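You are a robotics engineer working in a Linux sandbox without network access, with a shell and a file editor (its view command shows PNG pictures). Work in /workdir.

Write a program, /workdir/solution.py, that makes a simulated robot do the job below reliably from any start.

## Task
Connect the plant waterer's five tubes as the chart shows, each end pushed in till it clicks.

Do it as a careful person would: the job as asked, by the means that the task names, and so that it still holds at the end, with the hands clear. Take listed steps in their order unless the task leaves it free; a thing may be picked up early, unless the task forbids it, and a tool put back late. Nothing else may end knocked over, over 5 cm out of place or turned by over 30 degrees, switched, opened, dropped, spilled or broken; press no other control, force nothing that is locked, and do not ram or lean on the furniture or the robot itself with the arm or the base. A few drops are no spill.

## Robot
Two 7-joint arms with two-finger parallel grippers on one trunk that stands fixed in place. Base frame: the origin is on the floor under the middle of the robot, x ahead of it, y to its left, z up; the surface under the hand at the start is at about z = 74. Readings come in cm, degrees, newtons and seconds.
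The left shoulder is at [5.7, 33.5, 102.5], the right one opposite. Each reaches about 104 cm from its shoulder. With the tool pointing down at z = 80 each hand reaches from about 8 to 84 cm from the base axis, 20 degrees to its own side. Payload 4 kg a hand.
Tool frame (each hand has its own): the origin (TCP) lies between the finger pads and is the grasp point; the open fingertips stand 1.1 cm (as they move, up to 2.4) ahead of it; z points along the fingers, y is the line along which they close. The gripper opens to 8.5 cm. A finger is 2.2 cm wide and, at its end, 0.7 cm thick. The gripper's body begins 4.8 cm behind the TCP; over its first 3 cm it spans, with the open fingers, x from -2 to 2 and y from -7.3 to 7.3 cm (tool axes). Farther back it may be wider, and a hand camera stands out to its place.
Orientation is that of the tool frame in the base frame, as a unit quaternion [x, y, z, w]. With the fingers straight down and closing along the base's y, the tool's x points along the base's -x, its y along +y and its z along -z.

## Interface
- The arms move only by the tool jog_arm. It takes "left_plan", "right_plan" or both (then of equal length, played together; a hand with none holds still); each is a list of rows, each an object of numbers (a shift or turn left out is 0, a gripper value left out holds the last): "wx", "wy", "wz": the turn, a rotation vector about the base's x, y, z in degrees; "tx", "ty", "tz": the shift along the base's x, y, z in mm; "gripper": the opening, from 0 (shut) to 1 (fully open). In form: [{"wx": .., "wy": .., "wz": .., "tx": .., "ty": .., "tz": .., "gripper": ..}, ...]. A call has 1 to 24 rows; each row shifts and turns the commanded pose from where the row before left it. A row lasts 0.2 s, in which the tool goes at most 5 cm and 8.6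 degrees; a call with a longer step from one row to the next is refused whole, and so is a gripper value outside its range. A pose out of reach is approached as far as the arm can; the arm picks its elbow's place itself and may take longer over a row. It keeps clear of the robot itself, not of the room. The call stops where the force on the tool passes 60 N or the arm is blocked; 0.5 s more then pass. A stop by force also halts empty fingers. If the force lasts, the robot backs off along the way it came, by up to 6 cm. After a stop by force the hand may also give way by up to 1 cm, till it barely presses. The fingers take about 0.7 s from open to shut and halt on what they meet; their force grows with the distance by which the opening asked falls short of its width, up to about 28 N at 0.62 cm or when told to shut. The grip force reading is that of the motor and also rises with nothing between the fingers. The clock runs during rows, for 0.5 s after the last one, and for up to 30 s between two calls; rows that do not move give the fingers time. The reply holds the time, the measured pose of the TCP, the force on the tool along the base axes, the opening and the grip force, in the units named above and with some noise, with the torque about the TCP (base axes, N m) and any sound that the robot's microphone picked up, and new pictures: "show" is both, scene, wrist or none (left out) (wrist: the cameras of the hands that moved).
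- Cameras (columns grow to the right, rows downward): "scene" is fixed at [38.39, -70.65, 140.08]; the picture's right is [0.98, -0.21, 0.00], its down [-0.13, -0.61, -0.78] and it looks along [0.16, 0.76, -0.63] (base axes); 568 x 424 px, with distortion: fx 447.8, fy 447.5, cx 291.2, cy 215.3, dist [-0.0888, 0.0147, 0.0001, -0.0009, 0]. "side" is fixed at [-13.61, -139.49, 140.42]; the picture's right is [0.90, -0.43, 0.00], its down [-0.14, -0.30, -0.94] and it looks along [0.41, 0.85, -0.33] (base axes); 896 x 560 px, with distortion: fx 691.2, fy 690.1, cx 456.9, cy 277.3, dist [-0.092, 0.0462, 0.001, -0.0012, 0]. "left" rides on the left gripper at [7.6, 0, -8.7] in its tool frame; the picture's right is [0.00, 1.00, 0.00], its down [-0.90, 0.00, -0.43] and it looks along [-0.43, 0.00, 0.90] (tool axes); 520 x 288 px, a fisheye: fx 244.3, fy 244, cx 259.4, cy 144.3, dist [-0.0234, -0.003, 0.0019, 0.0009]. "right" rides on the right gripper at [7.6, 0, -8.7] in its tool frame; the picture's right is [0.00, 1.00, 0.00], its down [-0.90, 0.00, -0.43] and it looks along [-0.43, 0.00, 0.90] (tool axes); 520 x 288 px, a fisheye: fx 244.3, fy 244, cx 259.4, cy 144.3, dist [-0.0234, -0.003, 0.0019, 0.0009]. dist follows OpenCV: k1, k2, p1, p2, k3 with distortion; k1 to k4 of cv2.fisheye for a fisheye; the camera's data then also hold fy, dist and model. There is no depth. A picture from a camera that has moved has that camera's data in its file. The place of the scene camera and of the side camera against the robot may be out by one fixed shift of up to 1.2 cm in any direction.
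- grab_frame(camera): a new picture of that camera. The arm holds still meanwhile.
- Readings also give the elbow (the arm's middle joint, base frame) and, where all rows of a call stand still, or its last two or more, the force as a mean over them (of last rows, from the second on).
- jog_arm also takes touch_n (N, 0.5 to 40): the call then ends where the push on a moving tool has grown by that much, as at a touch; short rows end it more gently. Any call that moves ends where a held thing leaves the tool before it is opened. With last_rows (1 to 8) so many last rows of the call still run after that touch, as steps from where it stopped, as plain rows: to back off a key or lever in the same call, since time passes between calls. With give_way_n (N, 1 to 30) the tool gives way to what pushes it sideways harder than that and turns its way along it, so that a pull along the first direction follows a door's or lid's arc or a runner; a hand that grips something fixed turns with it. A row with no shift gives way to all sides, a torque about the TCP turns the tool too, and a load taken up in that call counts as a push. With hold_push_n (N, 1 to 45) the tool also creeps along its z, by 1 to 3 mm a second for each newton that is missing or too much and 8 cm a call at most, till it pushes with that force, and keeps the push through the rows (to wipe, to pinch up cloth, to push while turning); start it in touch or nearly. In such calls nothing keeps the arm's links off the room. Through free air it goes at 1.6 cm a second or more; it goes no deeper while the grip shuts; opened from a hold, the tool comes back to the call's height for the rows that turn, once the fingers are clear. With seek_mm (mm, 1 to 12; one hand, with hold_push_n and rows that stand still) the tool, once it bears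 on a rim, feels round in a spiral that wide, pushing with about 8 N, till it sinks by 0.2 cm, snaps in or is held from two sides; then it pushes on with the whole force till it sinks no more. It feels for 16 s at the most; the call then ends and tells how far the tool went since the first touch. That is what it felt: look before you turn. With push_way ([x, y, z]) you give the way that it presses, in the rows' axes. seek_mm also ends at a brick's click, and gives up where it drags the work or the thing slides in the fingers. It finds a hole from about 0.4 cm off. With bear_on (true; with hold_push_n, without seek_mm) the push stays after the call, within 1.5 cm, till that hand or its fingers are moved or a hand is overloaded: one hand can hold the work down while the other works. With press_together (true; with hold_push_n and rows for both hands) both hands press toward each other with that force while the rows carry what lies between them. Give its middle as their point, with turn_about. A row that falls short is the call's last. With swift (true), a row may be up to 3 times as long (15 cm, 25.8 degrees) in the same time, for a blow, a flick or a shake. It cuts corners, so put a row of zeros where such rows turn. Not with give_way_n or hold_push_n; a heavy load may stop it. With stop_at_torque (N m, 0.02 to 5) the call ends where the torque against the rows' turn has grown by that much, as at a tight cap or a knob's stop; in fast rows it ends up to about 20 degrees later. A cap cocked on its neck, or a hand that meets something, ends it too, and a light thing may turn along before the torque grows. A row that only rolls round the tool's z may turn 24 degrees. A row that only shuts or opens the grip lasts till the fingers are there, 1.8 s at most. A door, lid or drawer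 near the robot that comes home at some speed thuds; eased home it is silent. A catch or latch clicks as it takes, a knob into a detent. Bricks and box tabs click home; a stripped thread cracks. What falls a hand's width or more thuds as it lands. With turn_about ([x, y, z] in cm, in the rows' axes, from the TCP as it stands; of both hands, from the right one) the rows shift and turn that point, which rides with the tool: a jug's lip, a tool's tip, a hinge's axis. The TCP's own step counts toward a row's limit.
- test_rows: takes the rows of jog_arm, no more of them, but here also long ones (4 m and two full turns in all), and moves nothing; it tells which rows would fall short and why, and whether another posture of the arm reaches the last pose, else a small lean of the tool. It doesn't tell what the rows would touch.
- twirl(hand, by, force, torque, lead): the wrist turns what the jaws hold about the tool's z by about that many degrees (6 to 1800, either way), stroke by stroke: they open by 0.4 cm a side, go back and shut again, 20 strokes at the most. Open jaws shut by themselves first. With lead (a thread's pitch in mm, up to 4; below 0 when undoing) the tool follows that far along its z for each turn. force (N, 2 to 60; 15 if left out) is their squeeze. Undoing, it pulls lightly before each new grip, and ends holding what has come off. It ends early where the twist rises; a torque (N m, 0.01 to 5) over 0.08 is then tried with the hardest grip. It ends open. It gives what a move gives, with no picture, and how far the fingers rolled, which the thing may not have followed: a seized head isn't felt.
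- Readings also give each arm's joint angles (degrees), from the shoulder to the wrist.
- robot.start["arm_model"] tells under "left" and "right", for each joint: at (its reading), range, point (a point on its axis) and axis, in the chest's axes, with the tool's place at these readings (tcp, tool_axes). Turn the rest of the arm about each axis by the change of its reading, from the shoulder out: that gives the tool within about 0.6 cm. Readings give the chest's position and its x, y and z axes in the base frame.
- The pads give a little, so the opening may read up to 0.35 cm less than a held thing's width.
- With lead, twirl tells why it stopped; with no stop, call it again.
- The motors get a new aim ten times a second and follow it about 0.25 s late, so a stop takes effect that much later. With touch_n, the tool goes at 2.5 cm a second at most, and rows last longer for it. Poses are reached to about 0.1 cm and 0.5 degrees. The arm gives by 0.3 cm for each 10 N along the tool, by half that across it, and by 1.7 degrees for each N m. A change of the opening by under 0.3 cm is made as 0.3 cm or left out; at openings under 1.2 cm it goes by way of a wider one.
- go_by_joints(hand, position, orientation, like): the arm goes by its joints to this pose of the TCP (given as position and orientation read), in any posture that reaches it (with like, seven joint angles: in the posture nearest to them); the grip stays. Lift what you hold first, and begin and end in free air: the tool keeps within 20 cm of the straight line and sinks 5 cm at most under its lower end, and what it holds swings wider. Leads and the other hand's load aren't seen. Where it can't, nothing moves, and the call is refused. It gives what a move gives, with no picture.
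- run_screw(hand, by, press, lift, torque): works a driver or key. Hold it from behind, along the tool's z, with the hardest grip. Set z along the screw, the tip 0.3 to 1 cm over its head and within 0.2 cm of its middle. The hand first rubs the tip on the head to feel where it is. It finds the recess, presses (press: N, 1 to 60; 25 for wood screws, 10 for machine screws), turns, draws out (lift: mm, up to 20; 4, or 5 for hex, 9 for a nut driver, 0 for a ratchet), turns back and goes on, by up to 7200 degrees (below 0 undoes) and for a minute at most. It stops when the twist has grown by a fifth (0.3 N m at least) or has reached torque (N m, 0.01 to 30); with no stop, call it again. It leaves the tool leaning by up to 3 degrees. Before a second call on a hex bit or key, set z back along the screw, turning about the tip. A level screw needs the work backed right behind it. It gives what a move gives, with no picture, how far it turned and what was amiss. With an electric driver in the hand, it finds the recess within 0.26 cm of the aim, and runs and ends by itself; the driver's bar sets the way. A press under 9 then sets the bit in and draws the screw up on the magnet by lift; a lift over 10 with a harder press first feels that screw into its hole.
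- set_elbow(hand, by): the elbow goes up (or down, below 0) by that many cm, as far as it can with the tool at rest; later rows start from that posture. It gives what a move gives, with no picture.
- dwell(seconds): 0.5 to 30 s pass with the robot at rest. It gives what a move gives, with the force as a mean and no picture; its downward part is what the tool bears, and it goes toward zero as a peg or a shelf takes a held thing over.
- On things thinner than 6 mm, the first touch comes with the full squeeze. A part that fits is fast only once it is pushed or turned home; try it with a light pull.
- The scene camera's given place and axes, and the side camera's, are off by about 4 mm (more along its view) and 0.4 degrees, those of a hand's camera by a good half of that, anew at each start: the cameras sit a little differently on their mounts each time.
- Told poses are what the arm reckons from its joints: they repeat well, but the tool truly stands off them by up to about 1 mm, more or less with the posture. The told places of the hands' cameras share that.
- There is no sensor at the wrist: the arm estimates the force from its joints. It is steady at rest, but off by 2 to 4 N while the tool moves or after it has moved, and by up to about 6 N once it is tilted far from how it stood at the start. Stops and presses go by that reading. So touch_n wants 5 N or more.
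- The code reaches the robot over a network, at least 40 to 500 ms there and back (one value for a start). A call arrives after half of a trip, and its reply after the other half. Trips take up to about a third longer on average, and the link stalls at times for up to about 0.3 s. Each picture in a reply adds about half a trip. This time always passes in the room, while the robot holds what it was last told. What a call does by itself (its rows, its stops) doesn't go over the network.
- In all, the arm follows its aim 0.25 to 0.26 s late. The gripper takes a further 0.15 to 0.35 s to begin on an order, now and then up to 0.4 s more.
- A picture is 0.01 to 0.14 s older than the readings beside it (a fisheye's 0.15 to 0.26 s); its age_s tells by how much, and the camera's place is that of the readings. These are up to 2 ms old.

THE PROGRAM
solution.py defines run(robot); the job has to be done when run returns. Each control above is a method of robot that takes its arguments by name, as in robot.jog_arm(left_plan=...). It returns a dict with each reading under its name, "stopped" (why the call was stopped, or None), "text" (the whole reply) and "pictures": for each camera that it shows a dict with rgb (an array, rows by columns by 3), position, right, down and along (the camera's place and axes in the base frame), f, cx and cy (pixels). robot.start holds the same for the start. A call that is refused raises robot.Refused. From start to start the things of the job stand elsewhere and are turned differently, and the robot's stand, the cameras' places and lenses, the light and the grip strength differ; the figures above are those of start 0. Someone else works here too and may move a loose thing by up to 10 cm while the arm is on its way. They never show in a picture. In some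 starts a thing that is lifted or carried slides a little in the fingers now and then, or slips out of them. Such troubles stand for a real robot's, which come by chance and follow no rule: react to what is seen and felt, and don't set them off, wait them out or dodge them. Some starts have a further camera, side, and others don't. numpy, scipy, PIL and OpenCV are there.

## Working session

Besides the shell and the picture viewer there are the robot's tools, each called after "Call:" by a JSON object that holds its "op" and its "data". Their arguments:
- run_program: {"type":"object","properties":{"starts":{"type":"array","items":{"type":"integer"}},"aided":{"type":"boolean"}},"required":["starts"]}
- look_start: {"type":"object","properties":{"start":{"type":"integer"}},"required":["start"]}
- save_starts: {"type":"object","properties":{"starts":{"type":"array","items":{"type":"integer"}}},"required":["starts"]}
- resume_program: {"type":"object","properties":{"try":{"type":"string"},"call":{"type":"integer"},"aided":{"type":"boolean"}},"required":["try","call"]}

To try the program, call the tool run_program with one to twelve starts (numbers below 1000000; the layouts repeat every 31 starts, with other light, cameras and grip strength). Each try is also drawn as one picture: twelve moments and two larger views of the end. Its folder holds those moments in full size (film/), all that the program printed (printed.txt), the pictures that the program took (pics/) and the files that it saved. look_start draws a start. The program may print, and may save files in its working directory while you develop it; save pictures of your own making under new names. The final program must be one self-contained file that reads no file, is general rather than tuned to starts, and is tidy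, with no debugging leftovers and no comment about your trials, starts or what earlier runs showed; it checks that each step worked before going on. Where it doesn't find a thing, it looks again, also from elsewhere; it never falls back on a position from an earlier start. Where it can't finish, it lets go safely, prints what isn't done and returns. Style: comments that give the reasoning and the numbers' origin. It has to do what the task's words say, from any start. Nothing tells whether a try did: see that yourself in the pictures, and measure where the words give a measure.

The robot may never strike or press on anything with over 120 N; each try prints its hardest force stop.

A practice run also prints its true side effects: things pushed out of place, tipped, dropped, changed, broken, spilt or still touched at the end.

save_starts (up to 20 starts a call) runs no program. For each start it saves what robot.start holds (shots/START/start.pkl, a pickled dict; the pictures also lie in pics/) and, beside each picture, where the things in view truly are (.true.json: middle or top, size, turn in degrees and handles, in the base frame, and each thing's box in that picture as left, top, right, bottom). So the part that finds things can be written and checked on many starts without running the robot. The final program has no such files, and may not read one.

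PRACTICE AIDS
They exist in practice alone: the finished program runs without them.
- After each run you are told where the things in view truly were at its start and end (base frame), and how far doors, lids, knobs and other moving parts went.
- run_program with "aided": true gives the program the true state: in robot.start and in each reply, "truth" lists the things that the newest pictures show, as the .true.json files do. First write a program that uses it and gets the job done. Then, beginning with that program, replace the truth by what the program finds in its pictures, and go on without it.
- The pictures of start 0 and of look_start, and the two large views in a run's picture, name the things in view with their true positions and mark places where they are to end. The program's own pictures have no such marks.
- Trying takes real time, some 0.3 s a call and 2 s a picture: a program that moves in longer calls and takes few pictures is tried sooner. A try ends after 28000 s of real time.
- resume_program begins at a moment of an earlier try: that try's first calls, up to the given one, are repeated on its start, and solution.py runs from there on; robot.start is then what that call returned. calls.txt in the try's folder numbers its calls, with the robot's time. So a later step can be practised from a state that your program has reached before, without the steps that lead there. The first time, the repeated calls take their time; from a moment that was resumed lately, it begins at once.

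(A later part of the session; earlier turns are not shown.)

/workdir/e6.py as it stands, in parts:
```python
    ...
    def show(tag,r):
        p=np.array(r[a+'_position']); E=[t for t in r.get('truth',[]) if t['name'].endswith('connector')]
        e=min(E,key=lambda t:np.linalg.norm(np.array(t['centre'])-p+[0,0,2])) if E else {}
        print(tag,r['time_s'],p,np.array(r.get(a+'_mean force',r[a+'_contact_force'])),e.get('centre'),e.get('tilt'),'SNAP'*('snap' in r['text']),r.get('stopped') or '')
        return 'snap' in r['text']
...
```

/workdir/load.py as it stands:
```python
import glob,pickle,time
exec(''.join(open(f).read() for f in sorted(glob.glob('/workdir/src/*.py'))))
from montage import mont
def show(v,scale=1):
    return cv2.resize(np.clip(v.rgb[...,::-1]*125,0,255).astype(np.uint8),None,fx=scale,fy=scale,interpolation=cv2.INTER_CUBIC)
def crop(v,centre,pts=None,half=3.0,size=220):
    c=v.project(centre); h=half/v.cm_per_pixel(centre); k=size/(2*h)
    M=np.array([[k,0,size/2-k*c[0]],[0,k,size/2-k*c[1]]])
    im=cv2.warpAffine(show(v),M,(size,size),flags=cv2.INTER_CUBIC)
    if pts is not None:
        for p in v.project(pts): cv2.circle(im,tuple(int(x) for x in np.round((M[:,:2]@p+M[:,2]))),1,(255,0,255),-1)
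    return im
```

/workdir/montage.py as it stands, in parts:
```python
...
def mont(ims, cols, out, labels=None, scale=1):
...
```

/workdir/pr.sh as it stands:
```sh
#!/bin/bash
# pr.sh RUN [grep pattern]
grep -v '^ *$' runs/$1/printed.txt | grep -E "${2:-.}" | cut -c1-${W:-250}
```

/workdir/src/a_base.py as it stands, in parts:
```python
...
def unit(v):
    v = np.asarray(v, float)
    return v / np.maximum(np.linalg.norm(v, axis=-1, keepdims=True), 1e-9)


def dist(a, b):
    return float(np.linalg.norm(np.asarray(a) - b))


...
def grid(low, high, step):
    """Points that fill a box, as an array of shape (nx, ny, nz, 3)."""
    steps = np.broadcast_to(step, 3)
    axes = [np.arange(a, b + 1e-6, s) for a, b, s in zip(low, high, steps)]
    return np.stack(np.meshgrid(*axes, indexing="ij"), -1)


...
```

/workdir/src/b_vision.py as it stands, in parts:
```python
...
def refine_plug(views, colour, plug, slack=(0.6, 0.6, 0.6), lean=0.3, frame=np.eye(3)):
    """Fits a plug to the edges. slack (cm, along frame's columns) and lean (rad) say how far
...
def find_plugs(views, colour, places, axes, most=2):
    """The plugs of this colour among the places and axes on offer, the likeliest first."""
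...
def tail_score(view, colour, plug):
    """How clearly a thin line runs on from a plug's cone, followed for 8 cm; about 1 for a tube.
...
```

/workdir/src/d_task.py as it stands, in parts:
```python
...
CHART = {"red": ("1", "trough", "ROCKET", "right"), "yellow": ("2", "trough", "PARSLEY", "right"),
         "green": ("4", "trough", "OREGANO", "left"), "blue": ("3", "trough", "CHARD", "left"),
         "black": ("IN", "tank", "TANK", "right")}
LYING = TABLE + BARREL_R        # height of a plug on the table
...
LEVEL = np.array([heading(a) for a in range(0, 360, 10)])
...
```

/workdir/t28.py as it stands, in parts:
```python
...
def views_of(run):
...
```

Call:
{"op": "run_program", "data": {"starts": [112,103,118,17,18,20,21,22], "aided": true}}

```text
start 112: the program ran to its end; ended at 26 s after 22 calls; force stops 0; side effects: none; picture: runs/023_start112/film.png
truly, at the start (base frame, cm): blue tube middle [32.6, 32.3, 74.8]; blue tube connector middle [40.5, 37.5, 74.7], turned -65.0 degrees; blue tube connector middle [42.4, 33.5, 74.7], turned -65.0 degrees; black tube middle [24.7, 29.7, 74.4]; black tube connector middle [34.3, 28.8, 74.7], turned -109.0 degrees; black tube connector middle [32.9, 24.6, 74.7], turned -109.0 degrees; green tube middle [36.2, 27.0, 74.4]; green tube connector middle [45.2, 23.3, 74.7], turned -126.0 degrees; green tube connector middle [42.6, 19.8, 74.7], turned -126.0 degrees; red tube middle [23.2, -17.0, 74.5]; red tube connector middle [30.1, -10.2, 74.8], turned -58.0 degrees; red tube connector middle [32.2, -13.7, 74.7], turned -57.0 degrees; yellow tube middle [25.6, -17.0, 74.6]; yellow tube connector middle [34.8, -20.2, 74.7], turned -122.0 degrees; yellow tube connector middle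 [32.4, -23.7, 74.7], turned -121.0 degrees; dip tube middle [48.8, 45.5, 79.9], turned 90.0 degrees
truly, at the end (base frame, cm): blue tube middle [32.6, 32.3, 74.8]; blue tube connector middle [40.5, 37.5, 74.7], turned -65.0 degrees; blue tube connector middle [42.4, 33.5, 74.7], turned -65.0 degrees; black tube middle [24.7, 29.7, 74.4]; black tube connector middle [34.3, 28.8, 74.7], turned -109.0 degrees; black tube connector middle [32.9, 24.6, 74.7], turned -109.0 degrees; green tube middle [36.2, 27.0, 74.4]; green tube connector middle [45.2, 23.3, 74.7], turned -126.0 degrees; green tube connector middle [42.6, 19.8, 74.7], turned -126.0 degrees; red tube middle [23.2, -17.0, 74.5]; red tube connector middle [30.1, -10.2, 74.8], turned -58.0 degrees; red tube connector middle [32.2, -13.7, 74.7], turned -57.0 degrees; yellow tube middle [25.6, -17.0, 74.6]; yellow tube connector middle [34.8, -20.2, 74.7], turned -122.0 degrees; yellow tube connector middle [32.4, -23.7, 74.7], turned -121.0 degrees; sealed water tank middle [56.0, 24.8, 79.6], turned -80.0 degrees
                                                                                                                                                                                                                                                                                                                                                                                                                                                                                                                                                                                                                                                                                                                                                                                                                                                                                                                                                                                                                                                                                                                                                                                                                                                                                                                                                     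                                                                                                                                                                                                                                                                                                                                                                                                                                                                                                                                                                                                                                                                                                                                                                                                                                                                                                                                                                                                                                                                                                                                                                                                                    
real 39 sim 25.4 calls 22

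start 103: the program ran to its end; ended at 26 s after 22 calls; force stops 0; side effects: none; picture: runs/023_start103/film.png
truly, at the start (base frame, cm): blue tube middle [23.8, 19.4, 74.3]; blue tube connector middle [33.2, 21.6, 74.7], turned -90.0 degrees; blue tube connector middle [33.2, 17.3, 74.7], turned -90.0 degrees; black tube middle [33.1, 19.5, 74.7]; black tube connector middle [42.7, 19.7, 74.7], turned -103.0 degrees; black tube connector middle [41.7, 15.4, 74.7], turned -103.0 degrees; green tube middle [30.7, 12.1, 74.4]; green tube connector middle [40.3, 11.4, 74.7], turned -108.0 degrees; green tube connector middle [39.0, 7.2, 74.7], turned -108.0 degrees; red tube middle [26.5, -23.3, 74.4]; red tube connector middle [36.1, -22.2, 74.7], turned -96.0 degrees; red tube connector middle [35.6, -26.6, 74.7], turned -97.0 degrees; yellow tube middle [28.2, -30.6, 74.4]; yellow tube connector middle [37.8, -32.3, 74.7], turned -114.0 degrees; yellow tube connector middle [35.9, -36.3, 74.7], turned -113.0 degrees; sealed water tank middle [52.9, 17.8, 79.6], turned -89.0 degrees
truly, at the end (base frame, cm): blue tube middle [23.8, 19.4, 74.3]; blue tube connector middle [33.2, 21.6, 74.7], turned -90.0 degrees; blue tube connector middle [33.2, 17.3, 74.7], turned -90.0 degrees; black tube middle [33.1, 19.5, 74.7]; black tube connector middle [42.7, 19.7, 74.7], turned -103.0 degrees; black tube connector middle [41.7, 15.4, 74.7], turned -103.0 degrees; green tube middle [30.7, 12.1, 74.4]; green tube connector middle [40.3, 11.4, 74.7], turned -108.0 degrees; green tube connector middle [39.0, 7.2, 74.7], turned -108.0 degrees; red tube middle [26.5, -23.3, 74.4]; red tube connector middle [36.1, -22.2, 74.7], turned -96.0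 degrees; red tube connector middle [35.6, -26.6, 74.7], turned -97.0 degrees; yellow tube middle [28.2, -30.6, 74.4]; yellow tube connector middle [37.8, -32.3, 74.7], turned -114.0 degrees; yellow tube connector middle [35.9, -36.3, 74.7], turned -113.0 degrees; sealed water tank middle [52.9, 17.8, 79.6], turned -89.0 degrees
                                                                                                                                                                                                                                                                                                                                                                                                                                                                                                                                                                                                                                                                                                                                                                                                                                                                                                                                                                                                                                                                                                                                                                                                                                                                                                                                                                                                                                                                                                                                                                                                                                                                                                                                                                                                                                                                                                                                                                                                                                                                                                                                                     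                                                                                                                                                                                                                                                                                                                                                                                                                    
real 37 sim 25.2 calls 22

start 118: the program ran to its end; ended at 40 s after 22 calls; force stops 0; side effects: none; picture: runs/023_start118/film.png
truly, at the start (base frame, cm): blue tube middle [33.4, 32.6, 74.4]; blue tube connector middle [42.1, 36.5, 74.7], turned -79.0 degrees; blue tube connector middle [43.1, 32.2, 74.7], turned -79.0 degrees; black tube middle [39.5, 27.0, 74.4]; black tube connector middle [48.9, 29.2, 74.7], turned -90.0 degrees; black tube connector middle [48.9, 24.8, 74.7], turned -90.0 degrees; green tube middle [29.2, 23.8, 74.4]; green tube connector middle [38.6, 22.9, 74.8], turned -111.0 degrees; green tube connector middle [37.4, 18.1, 74.7], turned -114.0 degrees; red tube middle [39.2, -18.9, 74.8]; red tube connector middle [46.9, -13.6, 74.7], turned 133.0 degrees; red tube connector middle [47.7, -15.9, 74.8], turned 102.0 degrees; yellow tube middle [35.0, -20.1, 74.6]; yellow tube connector middle [44.3, -21.6, 74.7], turned -111.0 degrees; yellow tube connector middle [43.6, -24.3, 74.7], turned -104.0 degrees; dip tube middle [50.2, 45.5, 79.9], turned 90.0 degrees
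truly, at the end (base frame, cm): blue tube middle [33.4, 32.6, 74.4]; blue tube connector middle [42.1, 36.5, 74.7], turned -79.0 degrees; blue tube connector middle [43.1, 32.2, 74.7], turned -79.0 degrees; black tube middle [39.5, 27.0, 74.4]; black tube connector middle [48.9, 29.2, 74.7], turned -90.0 degrees; black tube connector middle [48.9, 24.8, 74.7], turned -90.0 degrees; green tube middle [29.2, 23.8, 74.4]; green tube connector middle [38.6, 22.9, 74.8], turned -111.0 degrees; green tube connector middle [37.4, 18.1, 74.7], turned -114.0 degrees; red tube middle [39.2, -18.9, 74.8]; red tube connector middle [46.9, -13.6, 74.7], turned 133.0 degrees; red tube connector middle [47.7, -15.9, 74.8], turned 102.0 degrees; yellow tube middle [35.0, -20.1, 74.6]; yellow tube connector middle [44.3, -21.6, 74.7], turned -111.0 degrees; yellow tube connector middle [43.6, -24.3, 74.7], turned -104.0 degrees; sealed water tank middle [59.5, 28.0, 79.6], turned -78.0 degrees
                                                                                                                                                                                                                                                                                                                                                                                                                                                                                                                                                                                                                                                                                                                                                                                                                                                                                                                                                                                                                                                                                                                                                                                                                                                                                                                                                                                                                                                            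                                                                                                                                                                                                                                                                                                                                                                                                                                                                                                                                                                                                                                                                                                                                                                                                                                                                                                                                                                                                                                                                                                             
real 51 sim 39.1 calls 22

start 17: the program ran to its end; ended at 39 s after 22 calls; force stops 0; side effects: none; picture: runs/023_start17/film.png
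truly, at the start (base frame, cm): blue tube middle [23.4, 33.5, 74.3]; blue tube connector middle [32.6, 36.4, 74.7], turned -86.0 degrees; blue tube connector middle [33.0, 32.0, 74.7], turned -86.0 degrees; black tube middle [34.1, 26.9, 74.4]; black tube connector middle [43.5, 28.9, 74.7], turned -92.0 degrees; black tube connector middle [43.4, 24.5, 74.7], turned -92.0 degrees; green tube middle [25.9, 17.3, 74.4]; green tube connector middle [34.7, 21.4, 74.7], turned -79.0 degrees; green tube connector middle [35.6, 17.1, 74.7], turned -78.0 degrees; red tube middle [34.5, -12.5, 74.4]; red tube connector middle [43.9, -10.3, 74.7], turned -90.0 degrees; red tube connector middle [43.9, -14.7, 74.7], turned -90.0 degrees; yellow tube middle [33.2, -23.4, 74.4]; yellow tube connector middle [42.8, -23.3, 74.7], turned -102.0 degrees; yellow tube connector middle [41.9, -27.6, 74.7], turned -102.0 degrees; dip tube middle [48.8, 45.5, 79.9], turned 90.0 degrees
truly, at the end (base frame, cm): blue tube middle [23.4, 33.5, 74.3]; blue tube connector middle [32.6, 36.4, 74.7], turned -86.0 degrees; blue tube connector middle [33.0, 32.0, 74.7], turned -86.0 degrees; black tube middle [34.1, 26.9, 74.4]; black tube connector middle [43.5, 28.9, 74.7], turned -92.0 degrees; black tube connector middle [43.4, 24.5, 74.7], turned -92.0 degrees; green tube middle [25.9, 17.3, 74.4]; green tube connector middle [34.7, 21.4, 74.7], turned -79.0 degrees; green tube connector middle [35.6, 17.1, 74.7], turned -78.0 degrees; red tube middle [34.5, -12.5, 74.4]; red tube connector middle [43.9, -10.3, 74.7], turned -90.0 degrees; red tube connector middle [43.9, -14.7, 74.7], turned -90.0 degrees; yellow tube middle [33.2, -23.4, 74.4]; yellow tube connector middle [42.8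, -23.3, 74.7], turned -102.0 degrees; yellow tube connector middle [41.9, -27.6, 74.7], turned -102.0 degrees; sealed water tank middle [54.0, 28.7, 79.6], turned -106.0 degrees
                                                                                                                                                                                                                                                                                                                                                                                                                                                                                                                                                                                                                                                                                                                                                                                                                                                                                                                                                                                                                                                                                                                                                                                                                                                                                                                                                                                                                                                                                                                                                                                                                                                                                                                                                                                                                                                                                                                                                                                                                                                                                                                                                                                                                                                                                                             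                                                                                                                                                                                                                                                            
real 47 sim 38.9 calls 22

start 18: the program ran to its end; ended at 23 s after 19 calls; force stops 0; side effects: none; picture: runs/023_start18/film.png
truly, at the start (base frame, cm): blue tube middle [36.6, 32.5, 74.4]; blue tube connector middle [44.8, 37.6, 74.7], turned -72.0 degrees; blue tube connector middle [46.2, 33.4, 74.7], turned -72.0 degrees; black tube middle [31.7, 23.2, 74.2]; black tube connector middle [39.4, 29.0, 74.7], turned -66.0 degrees; black tube connector middle [41.1, 25.0, 74.7], turned -66.0 degrees; green tube middle [43.7, 17.6, 74.4]; green tube connector middle [52.6, 21.3, 74.7], turned -81.0 degrees; green tube connector middle [53.3, 16.9, 74.7], turned -81.0 degrees; red tube middle [36.4, -14.8, 74.4]; red tube connector middle [45.2, -10.9, 74.7], turned -79.0 degrees; red tube connector middle [46.1, -15.2, 74.7], turned -79.0 degrees; yellow tube middle [41.2, -22.6, 74.4]; yellow tube connector middle [50.9, -22.1, 74.7], turned -101.0 degrees; yellow tube connector middle [50.1, -26.5, 74.7], turned -101.0 degrees; dip tube middle [55.2, 45.5, 79.9], turned 90.0 degrees
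truly, at the end (base frame, cm): blue tube middle [36.6, 32.5, 74.4]; blue tube connector middle [44.8, 37.6, 74.7], turned -72.0 degrees; blue tube connector middle [46.2, 33.4, 74.7], turned -72.0 degrees; black tube middle [31.7, 23.2, 74.2]; black tube connector middle [39.4, 29.0, 74.7], turned -66.0 degrees; black tube connector middle [41.1, 25.0, 74.7], turned -66.0 degrees; green tube middle [43.7, 17.6, 74.4]; green tube connector middle [52.6, 21.3, 74.7], turned -81.0 degrees; green tube connector middle [53.3, 16.9, 74.7], turned -81.0 degrees; red tube middle [36.4, -14.8, 74.4]; red tube connector middle [45.2, -10.9, 74.7], turned -79.0 degrees; red tube connector middle [46.1, -15.2, 74.7], turned -79.0 degrees; yellow tube middle [41.2, -22.6, 74.4]; yellow tube connector middle [50.9, -22.1, 74.7], turned -101.0 degrees; yellow tube connector middle [50.1, -26.5, 74.7], turned -101.0 degrees; sealed water tank middle [64.5, 26.1, 79.6], turned -95.0 degrees
                                                                                                                                                                                                                                                                                                                                                                                                                                                                                                                                                                                                                                                                                                                                                                                                                                                                                                                                                                                                                                                                                                                                                                                                                                                                                                                                                                                                                                                              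                                                                                                                                                                                                                                                                                                                                                                                                                                                                                                                                                                                                                                                                                                                                                                                                                                                                                                                                                                                                                                                                                                           
real 33 sim 23.0 calls 18

start 20: the program ran to its end; ended at 27 s after 22 calls; force stops 0; side effects: none; picture: runs/023_start20/film.png
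truly, at the start (base frame, cm): blue tube middle [37.1, 28.2, 74.4]; blue tube connector middle [45.9, 32.2, 74.7], turned -79.0 degrees; blue tube connector middle [46.7, 27.8, 74.7], turned -79.0 degrees; black tube middle [30.6, 16.7, 74.4]; black tube connector middle [38.0, 23.0, 74.7], turned -63.0 degrees; black tube connector middle [40.0, 19.0, 74.7], turned -63.0 degrees; green tube middle [39.7, 14.8, 74.4]; green tube connector middle [49.4, 16.9, 74.7], turned -106.0 degrees; green tube connector middle [48.2, 12.6, 74.7], turned -106.0 degrees; red tube middle [32.0, -22.5, 74.4]; red tube connector middle [39.8, -16.8, 74.7], turned -68.0 degrees; red tube connector middle [41.5, -20.9, 74.7], turned -68.0 degrees; yellow tube middle [39.3, -28.5, 74.4]; yellow tube connector middle [48.6, -25.7, 74.7], turned -86.0 degrees; yellow tube connector middle [48.9, -30.1, 74.7], turned -86.0 degrees; dip tube middle [50.2, 40.5, 79.9], turned 90.0 degrees
truly, at the end (base frame, cm): blue tube middle [37.1, 28.2, 74.4]; blue tube connector middle [45.9, 32.2, 74.7], turned -79.0 degrees; blue tube connector middle [46.7, 27.8, 74.7], turned -79.0 degrees; black tube middle [30.6, 16.7, 74.4]; black tube connector middle [38.0, 23.0, 74.7], turned -63.0 degrees; black tube connector middle [40.0, 19.0, 74.7], turned -63.0 degrees; green tube middle [39.7, 14.8, 74.4]; green tube connector middle [49.4, 16.9, 74.7], turned -106.0 degrees; green tube connector middle [48.2, 12.6, 74.7], turned -106.0 degrees; red tube middle [32.0, -22.5, 74.4]; red tube connector middle [39.8, -16.8, 74.7], turned -68.0 degrees; red tube connector middle [41.5, -20.9, 74.7], turned -68.0 degrees; yellow tube middle [39.3, -28.5, 74.4]; yellow tube connector middle [48.6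, -25.7, 74.7], turned -86.0 degrees; yellow tube connector middle [48.9, -30.1, 74.7], turned -86.0 degrees; sealed water tank middle [60.8, 21.6, 79.6], turned -116.0 degrees
                                                                                                                                                                                                                                                                                                                                                                                                                                                                                                                                                                                                                                                                                                                                                                                                                                                                                                                                                                                                                                                                                                                                                                                                                                                                                                                                                                                                                                                                                                                                                                                                                                                                                                                                                                                                                                                                                                                                                                                                                                                                                                                                                                                                                                                                                                               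                                                                                                                                                                                                                                                          
real 39 sim 26.0 calls 22

start 21: the program ran to its end; ended at 42 s after 22 calls; force stops 0; side effects: none; picture: runs/023_start21/film.png
truly, at the start (base frame, cm): blue tube middle [27.2, 19.2, 74.4]; blue tube connector middle [36.6, 21.4, 74.7], turned -90.0 degrees; blue tube connector middle [36.6, 17.0, 74.7], turned -90.0 degrees; black tube middle [24.7, 9.8, 74.3]; black tube connector middle [33.9, 12.9, 74.7], turned -85.0 degrees; black tube connector middle [34.3, 8.5, 74.7], turned -85.0 degrees; green tube middle [34.2, 4.8, 74.4]; green tube connector middle [43.8, 5.9, 74.7], turned -97.0 degrees; green tube connector middle [43.3, 1.5, 74.7], turned -97.0 degrees; red tube middle [28.1, -24.4, 74.4]; red tube connector middle [37.7, -25.5, 74.7], turned -110.0 degrees; red tube connector middle [36.2, -29.6, 74.7], turned -110.0 degrees; yellow tube middle [34.6, -39.4, 74.4]; yellow tube connector middle [44.1, -37.4, 74.7], turned -91.0 degrees; yellow tube connector middle [44.0, -41.8, 74.7], turned -91.0 degrees; sealed water tank middle [55.0, 11.6, 79.6], turned -100.0 degrees
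truly, at the end (base frame, cm): blue tube middle [27.2, 19.2, 74.4]; blue tube connector middle [36.6, 21.4, 74.7], turned -90.0 degrees; blue tube connector middle [36.6, 17.0, 74.7], turned -90.0 degrees; black tube middle [24.7, 9.8, 74.3]; black tube connector middle [33.9, 12.9, 74.7], turned -85.0 degrees; black tube connector middle [34.3, 8.5, 74.7], turned -85.0 degrees; green tube middle [34.2, 4.8, 74.4]; green tube connector middle [43.8, 5.9, 74.7], turned -97.0 degrees; green tube connector middle [43.3, 1.5, 74.7], turned -97.0 degrees; red tube middle [28.1, -24.4, 74.4]; red tube connector middle [37.7, -25.5, 74.7], turned -110.0 degrees; red tube connector middle [36.2, -29.6, 74.7], turned -110.0 degrees; yellow tube middle [34.6, -39.4, 74.4]; yellow tube connector middle [44.1, -37.4, 74.7], turned -91.0 degrees; yellow tube connector middle [44.0, -41.8, 74.7], turned -91.0 degrees; sealed water tank middle [55.0, 11.6, 79.6], turned -100.0 degrees
                                                                                                                                                                                                                                                                                                                                                                                                                                                                                                                                                                                                                                                                                                                                                                                                                                                                                                                                                                                                                                                                                                                                                                                                                                                                                                                                                                                                                                                                  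                                                                                                                                                                                                                                                                                                                                                                                                                                                                                                                                                                                                                                                                                                                                                                                                                                                                                                                                                                                                                                                                                                       
real 52 sim 41.3 calls 22

start 22: the program ran to its end; ended at 30 s after 22 calls; force stops 0; side effects: none; picture: runs/023_start22/film.png
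truly, at the start (base frame, cm): blue tube middle [34.4, 28.3, 74.4]; blue tube connector middle [43.4, 31.9, 74.7], turned -82.0 degrees; blue tube connector middle [44.0, 27.5, 74.7], turned -81.0 degrees; black tube middle [33.3, 20.8, 74.4]; black tube connector middle [42.5, 23.7, 74.7], turned -83.0 degrees; black tube connector middle [43.0, 19.3, 74.7], turned -83.0 degrees; green tube middle [24.3, 15.8, 74.3]; green tube connector middle [33.9, 17.1, 74.7], turned -96.0 degrees; green tube connector middle [33.4, 12.7, 74.7], turned -96.0 degrees; red tube middle [31.1, -20.0, 74.4]; red tube connector middle [39.9, -16.1, 74.7], turned -80.0 degrees; red tube connector middle [40.7, -20.4, 74.7], turned -80.0 degrees; yellow tube middle [24.0, -31.6, 74.3]; yellow tube connector middle [33.0, -28.1, 74.7], turned -82.0 degrees; yellow tube connector middle [33.6, -32.5, 74.7], turned -82.0 degrees; dip tube middle [48.8, 40.5, 79.9], turned 90.0 degrees
truly, at the end (base frame, cm): blue tube middle [34.4, 28.3, 74.4]; blue tube connector middle [43.4, 31.9, 74.7], turned -82.0 degrees; blue tube connector middle [44.0, 27.5, 74.7], turned -81.0 degrees; black tube middle [33.3, 20.8, 74.4]; black tube connector middle [42.5, 23.7, 74.7], turned -83.0 degrees; black tube connector middle [43.0, 19.3, 74.7], turned -83.0 degrees; green tube middle [24.3, 15.8, 74.3]; green tube connector middle [33.9, 17.1, 74.7], turned -96.0 degrees; green tube connector middle [33.4, 12.7, 74.7], turned -96.0 degrees; red tube middle [31.1, -20.0, 74.4]; red tube connector middle [39.9, -16.1, 74.7], turned -80.0 degrees; red tube connector middle [40.7, -20.4, 74.7], turned -80.0 degrees; yellow tube middle [24.0, -31.6, 74.3]; yellow tube connector middle [33.0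, -28.1, 74.7], turned -82.0 degrees; yellow tube connector middle [33.6, -32.5, 74.7], turned -82.0 degrees; sealed water tank middle [59.1, 18.1, 79.6], turned -99.0 degrees
                                                                                                                                                                                                                                                                                                                                                                                                                                                                                                                                                                                                                                                                                                                                                                                                                                                                                                                                                                                                                                                                                                                                                                                                                                                                                                                                                                                                                                                                                                                                                                                                                                                                                                                                                                                                                                                                                                                                                                                                                                                                                                                                                                                                                                                                                                                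                                                                                                                                                                                                                                                         
real 40 sim 29.4 calls 22
```

```bash
cd /workdir && cat > t43.py <<'E'
from t28 import *
import os
ims=[];L=[]
for run in sorted(os.listdir('runs')):
    if not run.startswith('023'): continue
    log,txt,V=views_of(run); P=np.array(re.search(r'pump \S+ \[(.*?)\]',txt).group(1).split(),float)*[1,1,0]
    ks=sorted(V)[-6:]
    if run[4:] in ('start112','start21'):
        for k in ks: ims.append(show(V[k]())); L.append(run)
    print(run,P)
    for k in ks:
        v=V[k](); side=1 if v.hand=='left' else -1
        T=log[0][2]['truth']+v.truth; o=[]
        places=grid(P+[-24,22*side-24,LYING],P+[22,22*side+24,LYING],0.15)
        for col in CHART:
            E=[np.array(t['centre']) for t in T if t['name']==col+' tube connector']
            for p in find_plugs([v],col,places,LEVEL,3):
                t=tail_score(v,col,p); e=min(dist(p.place,c) for c in E)
                if e<1.2: o.append(f'{col[:3]} {p.score:.2f}/{t:.2f}')
                elif p.score>0.55 and t>0.6: o.append(f'FALSE {col} {p.score:.2f}/{t:.2f}/{refine_plug([v],col,p,(.6,.6,.03)).score:.2f} {(p.place-P)[:2].round()} e{e:.0f}')
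        print('  ',v.hand[0],*o)
mont(ims,2,'tmp/a.png',L,1)
E
python3 t43.py
```

```text
023_start103 [40.3 -6.8  0. ]
   l gre 1.00/1.00 gre 1.00/1.00 blu 1.00/1.00 blu 1.00/0.94 FALSE blue 0.70/0.85/0.38 [-19.  24.] e12 bla 1.00/1.00 bla 1.00/1.00
   r red 1.00/1.00 red 1.00/1.00 FALSE red 0.66/1.00/0.44 [-19. -15.] e14 yel 1.00/1.00 yel 0.98/1.00 FALSE yellow 0.58/1.00/0.41 [-17. -21.] e15
   l gre 1.00/1.00 gre 1.00/1.00 blu 1.00/1.00 blu 1.00/0.96 FALSE blue 0.68/0.89/0.38 [-19.  24.] e12 bla 1.00/1.00 FALSE black 0.68/0.83/0.56 [-9. 30.] e12
   r red 1.00/1.00 red 1.00/1.00 FALSE red 0.66/1.00/0.38 [-19. -15.] e15 yel 1.00/1.00 yel 1.00/1.00
   l gre 1.00/1.00 gre 1.00/1.00 blu 1.00/0.99 blu 1.00/0.95 FALSE blue 0.70/0.93/0.50 [-22.  24.] e15 bla 1.00/1.00 bla 1.00/1.00
   r red 1.00/1.00 red 1.00/1.00 FALSE red 0.64/1.00/0.41 [-19. -15.] e15 yel 1.00/1.00 yel 1.00/1.00
023_start112 [42.4  2.8  0. ]
   l gre 0.87/0.79 gre 0.82/0.63 blu 0.93/0.99 blu 0.92/0.98 FALSE blue 0.68/1.00/0.44 [-10.  27.] e10 bla 0.98/1.00 bla 0.76/0.83 FALSE black 0.62/0.80/0.62 [12. 27.] e20
   r red 1.00/0.98 red 0.99/0.86 FALSE red 0.89/0.96/0.41 [-24. -20.] e14 yel 1.00/0.91 yel 1.00/1.00 FALSE yellow 0.82/0.97/0.53 [-21. -20.] e12
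   l gre 0.84/0.72 gre 0.66/0.79 blu 0.94/0.96 blu 0.90/0.99 FALSE blue 0.71/0.88/0.44 [-12.  26.] e12 bla 0.90/1.00 bla 0.75/0.83
   r red 1.00/0.97 red 1.00/0.83 FALSE red 0.86/0.95/0.47 [-24. -20.] e14 yel 1.00/0.94 yel 1.00/1.00 FALSE yellow 0.84/0.99/0.53 [-21. -20.] e13
   l gre 0.86/0.77 gre 0.84/0.81 blu 0.94/0.94 blu 0.93/1.00 FALSE blue 0.67/0.99/0.34 [-10.  27.] e10 bla 0.99/1.00 bla 0.76/0.84
   r red 1.00/0.96 red 1.00/0.84 yel 1.00/0.94 yel 1.00/1.00 FALSE yellow 0.73/1.00/0.62 [-22. -19.] e14 FALSE black 0.90/0.66/0.50 [-24. -27.] e50 FALSE black 0.79/0.74/0.34 [-23. -22.] e46
023_start118 [46.   2.5  0. ]
   l gre 1.00/1.00 gre 0.94/1.00 FALSE green 0.70/0.91/0.31 [-20.  20.] e12 blu 1.00/1.00 blu 1.00/1.00 bla 1.00/1.00 bla 0.99/1.00 FALSE black 0.68/0.84/0.44 [-8. 22.] e11
   r red 0.90/0.84 red 0.89/0.87 FALSE red 0.61/0.88/0.47 [ -3. -20.] e5 yel 1.00/0.94 yel 0.96/0.78
   l gre 1.00/1.00 gre 0.95/1.00 FALSE green 0.66/0.90/0.28 [-20.  20.] e12 blu 1.00/1.00 blu 1.00/1.00 bla 1.00/1.00 FALSE black 0.68/0.88/0.50 [-9. 22.] e12 FALSE black 0.62/0.79/0.62 [14. 19.] e11
   r red 0.93/0.88 FALSE red 0.61/0.93/0.50 [ -3. -19.] e4 yel 0.99/0.94 yel 0.93/0.74 FALSE yellow 0.55/0.94/0.56 [-10. -21.] e9 FALSE black 0.62/0.86/0.56 [-19. -15.] e43
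   l gre 1.00/1.00 gre 0.91/0.99 blu 1.00/1.00 blu 1.00/1.00 bla 1.00/1.00 bla 1.00/1.00 FALSE black 0.76/0.86/0.56 [-9. 22.] e11
   r red 0.91/0.90 red 0.90/0.87 FALSE red 0.62/0.92/0.59 [ -2. -19.] e4 yel 1.00/0.95 yel 0.95/0.75
023_start17 [41.8  2.5  0. ]
   l gre 1.00/1.00 gre 1.00/1.00 FALSE green 0.83/1.00/0.50 [-20.  16.] e14 blu 1.00/1.00 blu 1.00/1.00 bla 1.00/1.00 bla 1.00/1.00
   r red 1.00/1.00 red 1.00/1.00 yel 1.00/1.00 yel 1.00/1.00
   l gre 1.00/1.00 gre 1.00/1.00 FALSE green 0.83/1.00/0.53 [-20.  12.] e15 blu 1.00/1.00 blu 1.00/1.00 FALSE blue 0.64/1.00/0.41 [-24.  32.] e15 bla 1.00/1.00
   r red 0.87/1.00 yel 1.00/1.00 yel 0.65/1.00
   l gre 1.00/1.00 gre 1.00/1.00 FALSE green 0.88/1.00/0.53 [-20.  12.] e14 blu 1.00/1.00 blu 1.00/1.00 FALSE blue 0.76/1.00/0.41 [-23.  28.] e14 bla 1.00/1.00 bla 1.00/1.00
   r red 1.00/1.00 red 1.00/1.00 yel 1.00/1.00 yel 0.99/1.00
023_start18 [51.1  2.8  0. ]
   l gre 1.00/0.79 gre 1.00/0.85 blu 1.00/0.10 blu 1.00/0.16 FALSE black 0.68/1.00/0.59 [16. 33.] e28
   r red 0.71/0.00 red 0.71/0.00 yel 1.00/0.51 yel 1.00/0.60
   l gre 1.00/1.00 gre 0.99/1.00 blu 1.00/1.00 blu 1.00/1.00 bla 1.00/0.99 bla 0.99/0.75
   r red 0.95/0.87 red 0.90/0.81 FALSE red 0.66/0.82/0.59 [-20. -17.] e14 yel 1.00/0.89 yel 0.98/0.87
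   l gre 0.95/0.99 blu 1.00/1.00 blu 1.00/1.00 bla 1.00/0.98 bla 1.00/0.72
   r red 0.95/0.86 red 0.91/0.77 FALSE red 0.69/0.77/0.59 [-19. -17.] e14 yel 1.00/0.89 yel 0.95/0.87
023_start20 [45.1 -2.3  0. ]
   l gre 1.00/1.00 gre 1.00/1.00 blu 1.00/1.00 blu 1.00/1.00 bla 1.00/0.99 bla 1.00/1.00 FALSE black 0.65/1.00/0.62 [19. 32.] e26
   r red 1.00/1.00 red 1.00/1.00 FALSE red 0.67/1.00/0.44 [-19. -21.] e15 yel 1.00/1.00 yel 1.00/1.00 FALSE yellow 0.62/1.00/0.53 [ -1. -24.] e4 FALSE black 0.67/0.72/0.41 [-18.  -6.] e31 FALSE black 0.66/1.00/0.44 [-18. -11.] e35
   l gre 0.99/1.00 blu 1.00/1.00 blu 0.74/1.00 bla 1.00/1.00 bla 1.00/1.00
   r red 1.00/1.00 red 1.00/1.00 FALSE red 0.71/1.00/0.41 [-19. -21.] e15 yel 1.00/1.00 FALSE black 0.64/1.00/0.44 [-18. -12.] e36
   l gre 1.00/1.00 gre 0.99/1.00 blu 1.00/1.00 blu 1.00/1.00 bla 1.00/1.00 bla 1.00/1.00 FALSE black 0.62/1.00/0.62 [12. 23.] e17
   r red 1.00/1.00 red 1.00/1.00 yel 1.00/1.00 yel 0.98/1.00 FALSE yellow 0.64/1.00/0.56 [ -1. -24.] e4 FALSE black 0.63/0.95/0.41 [-24.  -3.] e31
023_start21 [ 40.3 -10.7   0. ]
   l gre 1.00/1.00 gre 1.00/1.00 blu 1.00/1.00 blu 1.00/1.00 bla 0.99/1.00 bla 0.96/1.00 FALSE black 0.71/0.87/0.50 [-23.   5.] e22
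   r red 1.00/1.00 red 1.00/1.00 FALSE red 0.59/1.00/0.44 [-18. -13.] e15 yel 1.00/1.00 yel 1.00/1.00
   l gre 0.60/1.00 blu 1.00/1.00 blu 1.00/1.00 bla 0.99/1.00 bla 0.97/1.00 FALSE black 0.74/0.84/0.50 [-23.   4.] e23
   r red 1.00/1.00 red 1.00/1.00 FALSE red 0.62/1.00/0.41 [-18. -13.] e15 yel 1.00/1.00
   l gre 1.00/1.00 gre 1.00/1.00 blu 1.00/1.00 blu 1.00/1.00 bla 1.00/1.00 bla 1.00/0.99 FALSE black 0.74/0.92/0.81 [-19.  23.] e12
   r red 1.00/1.00 red 1.00/1.00 yel 1.00/1.00 yel 1.00/1.00
023_start22 [41.8 -2.9  0. ]
   l gre 1.00/1.00 gre 0.99/1.00 FALSE green 0.82/0.91/0.44 [-20.  16.] e12 blu 1.00/1.00 blu 1.00/1.00 bla 1.00/1.00 bla 1.00/1.00 FALSE black 0.84/1.00/0.62 [-9. 21.] e10
   r red 1.00/1.00 red 1.00/1.00 yel 1.00/0.97 yel 0.99/1.00 FALSE yellow 0.66/1.00/0.47 [-24. -31.] e15
   l gre 1.00/1.00 gre 1.00/1.00 FALSE green 0.84/0.91/0.38 [-20.  16.] e12 blu 1.00/1.00 bla 1.00/1.00 bla 0.80/1.00 FALSE black 0.77/1.00/0.53 [-10.  21.] e12
   r red 1.00/1.00 red 1.00/1.00 yel 1.00/0.96 yel 0.99/1.00 FALSE yellow 0.70/1.00/0.44 [-24. -31.] e15
   l gre 1.00/1.00 gre 0.99/1.00 FALSE green 0.72/1.00/0.44 [-23.  17.] e14 blu 1.00/1.00 blu 1.00/1.00 bla 1.00/1.00 bla 1.00/1.00 FALSE black 0.80/1.00/0.66 [-8. 21.] e10
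   r red 1.00/1.00 red 1.00/1.00 yel 1.00/1.00 yel 0.97/1.00 FALSE yellow 0.73/1.00/0.44 [-23. -28.] e14 FALSE black 0.81/0.90/0.50 [-23. -22.] e51 FALSE black 0.79/0.87/0.41 [-24. -19.] e48
```

View /workdir/tmp/a.png

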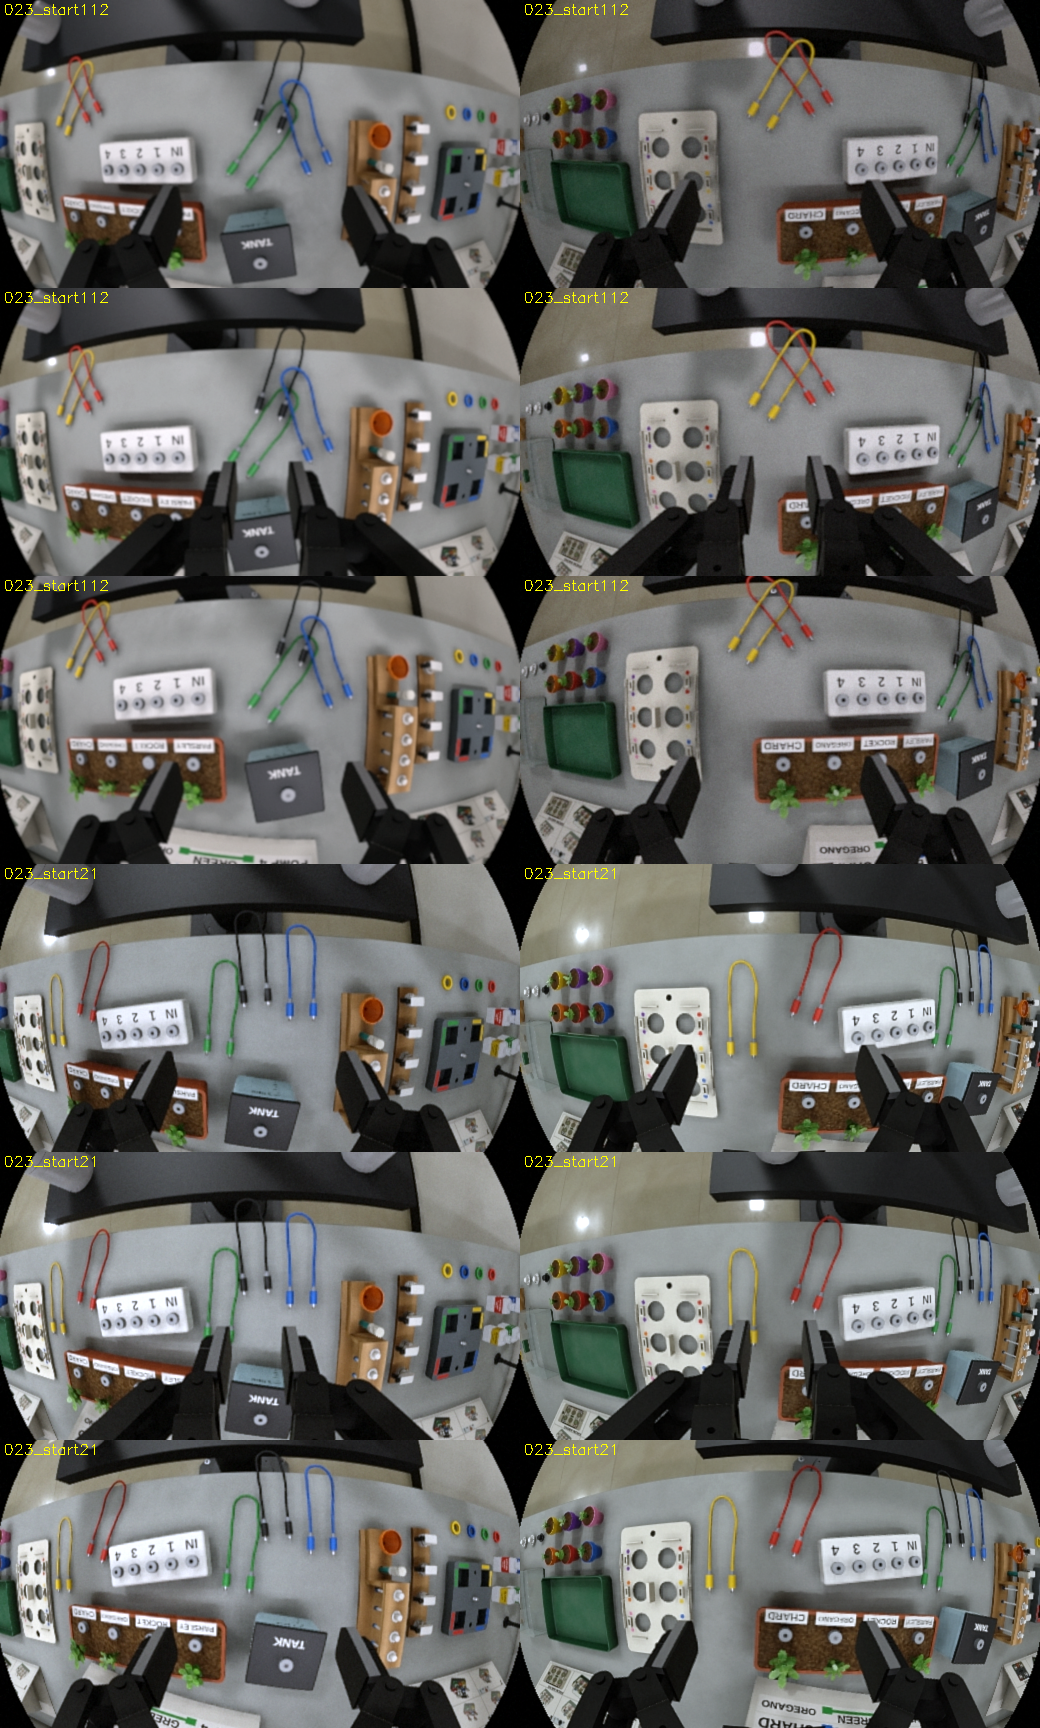

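```bash
cd /workdir && W=220 ./pr.sh 023_start18; cat > t44.py <<'E'
from t28 import *
log,txt,V=views_of('023_start18'); print(sorted(V)); print([ (i,l[0]) for i,l in enumerate(log)])
ks=sorted(V)[-6:-2]
mont([show(V[k]()) for k in ks],2,'tmp/a.png',list(map(str,ks)),1)
E
python3 t44.py
```

```text
   [1 2.0] NEW drip pump [50.4  3.2 76.8]
[9 10s] mount [ 0.14 -0.27  0.  ] 0.94
[9 10s] mount [ 0.14 -0.05 -0.09] 0.78
[9 10s] pump 0.78 [51.1  2.8 79. ] 9.0
[9 10s] trough 0.83 [62.9 -0.9 81.2] -3.0
[9 10s] tank 0.58 [64.3 25.8 84.6] -3.0
   [10 14.1] NEW sealed water tank [64.5 26.1 79.6]
[11 14s] l [ 47.23  24.72 108.27] F[ 1.9  0.3 -0.6] w8.53 q[-19  43 -67  62  27 112 142]
[13 17s] r [ 47.23 -19.21 108.13] F[-0.3 -0.4 -0.5] w8.53 q[-11  44 -65  59  26 112 137]
[15 18s] l [ 47.33  24.86 108.16] F[ 1.8  0.6 -2. ] w2.79 q[-19  44 -67  61  27 113 142]
[17 20s] r [ 47.25 -19.2  108.25] F[-0.8  1.   0.2] w2.79 q[-11  44 -65  58  26 112 136]
[17 20s] refused it found no way there; nothing moved
   [18 23.0] jog_arm stopped: None | ['left hand out of reach, approached as far as the arm can: row 3 (row 3: joint 6 at its end (1 is at the shoulder); short by 0.7 cm and 0.0 degrees)']
Traceback (most recent call last):
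  File "solution.py", line 1363, in run
    try: _run(spy)
         ~~~~^^^^^
  File "solution.py", line 1315, in run
    left_out = job.connect_all()
  File "solution.py", line 1371, in _ca
    s.travel(arm,(pump+[x,(y+6*(y<20))*arm.side,119]-axes@CAMERA,axes),w); s.look(arm); dbg(state(arm))
    ~~~~~~~~^^^^^^^^^^^^^^^^^^^^^^^^^^^^^^^^^^^^^^^^^^^^^^^^^^^^^^^^^^^^^
  File "solution.py", line 793, in travel
    self.move({arm: pose}, 3 if arm.held else 4.5, {arm: opening} if opening else None, may_unwind=True)
    ~~~~~~~~~^^^^^^^^^^^^^^^^^^^^^^^^^^^^^^^^^^^^^^^^^^^^^^^^^^^^^^^^^^^^^^^^^^^^^^^^^^^^^^^^^^^^^^^^^^^
  File "solution.py", line 776, in move
    raise Mishap(f"the {arm.name} hand " + ("met something" if reply["stopped"] else "fell short"))
<run_path>.Mishap: the left hand fell short
.                                                                                                                                                                                                                           
real 33 sim 23.0 calls 18
[2, 5, 7, 9, 11, 13, 15, 17]
[(0, 'start'), (1, 'jog_arm'), (2, 'grab_frame'), (3, 'go_by_joints'), (4, 'jog_arm'), (5, 'grab_frame'), (6, 'jog_arm'), (7, 'grab_frame'), (8, 'jog_arm'), (9, 'grab_frame'), (10, 'jog_arm'), (11, 'grab_frame'), (12, 'jog_arm'), (13, 'grab_frame'), (14, 'jog_arm'), (15, 'grab_frame'), (16, 'jog_arm'), (17, 'grab_frame'), (18, 'jog_arm')]
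```

View /workdir/tmp/a.png

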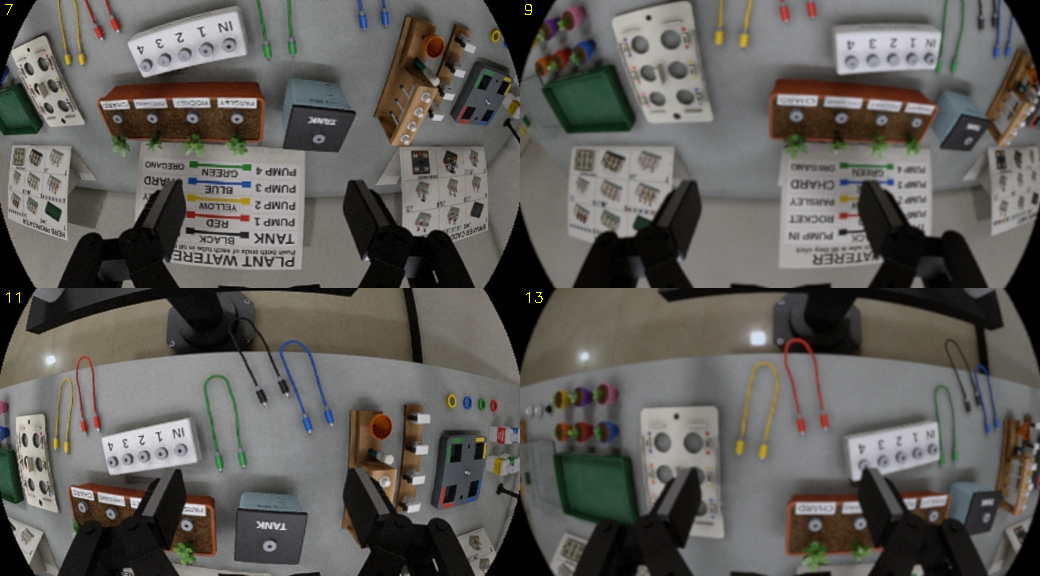

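```bash
cd /workdir && cat > t45.py <<'E'
from t28 import *
import os
R=[]
for run in sorted(os.listdir('runs')):
    if not run.startswith('023'): continue
    log,txt,V=views_of(run); P=np.array(re.search(r'pump \S+ \[(.*?)\]',txt).group(1).split(),float)*[1,1,0]
    for k in sorted(V)[4:]:
        v=V[k](); side=1 if v.hand=='left' else -1
        if v.opening<5: continue
        T=log[0][2]['truth']+v.truth
        places=grid(P+[-24,22*side-24,LYING],P+[22,22*side+24,LYING],0.15)
        for col in CHART:
            E=[np.array(t['centre']) for t in T if t['name']==col+' tube connector']
            for p in find_plugs([v],col,places,LEVEL,4):
                t=tail_score(v,col,p); e=min(dist(p.place,c) for c in E)
                if e<1.2 or p.score>0.55 and t>0.6:
                    side_=unit(np.cross(Z,p.axis))
                    f=refine_plug([v],col,p,(.6,.6,.03))
                    R.append((e<1.2,p.score,t,f.score,(p.place-P)[0],col=='black'))
R=np.array(R); T=R[R[:,0]>0]; F=R[R[:,0]==0]
print(len(T),T[np.argsort(T[:,1]+T[:,3])[:12]]); print(len(F),F[np.argsort(-F[:,1]-F[:,3])[:12]])
E
python3 t45.py
```

```text
150 [[ 1.    0.76  0.83  0.88 -8.1   1.  ]
 [ 1.    0.76  0.84  0.91 -8.1   1.  ]
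 [ 1.    0.9   0.87  0.91  1.2   0.  ]
 [ 1.    0.9   0.84  0.91  1.35  0.  ]
 [ 1.    0.82  0.63  1.    2.7   0.  ]
 [ 1.    0.89  0.87  0.94  0.6   0.  ]
 [ 1.    0.84  0.81  1.    0.15  0.  ]
 [ 1.    0.86  0.77  1.    2.7   0.  ]
 [ 1.    0.87  0.79  1.    0.15  0.  ]
 [ 1.    1.    0.97  0.88 -9.15  0.  ]
 [ 1.    0.91  0.9   0.97  0.45  0.  ]
 [ 1.    0.92  0.98  0.97 -0.15  0.  ]]
60 [[  0.     0.74   0.92   0.81 -18.75   1.  ]
 [  0.     0.84   1.     0.62  -8.7    1.  ]
 [  0.     0.8    1.     0.66  -8.4    1.  ]
 [  0.     0.88   1.     0.53 -20.25   0.  ]
 [  0.     0.9    0.66   0.5  -23.85   1.  ]
 [  0.     0.73   1.     0.62 -22.35   0.  ]
 [  0.     0.82   0.97   0.53 -20.85   0.  ]
 [  0.     0.83   1.     0.5  -20.4    0.  ]
 [  0.     0.76   0.86   0.56  -8.55   1.  ]
 [  0.     0.81   0.9    0.5  -23.4    1.  ]
 [  0.     0.89   0.96   0.41 -23.7    0.  ]
 [  0.     0.79   1.     0.5  -20.4    0.  ]]
```

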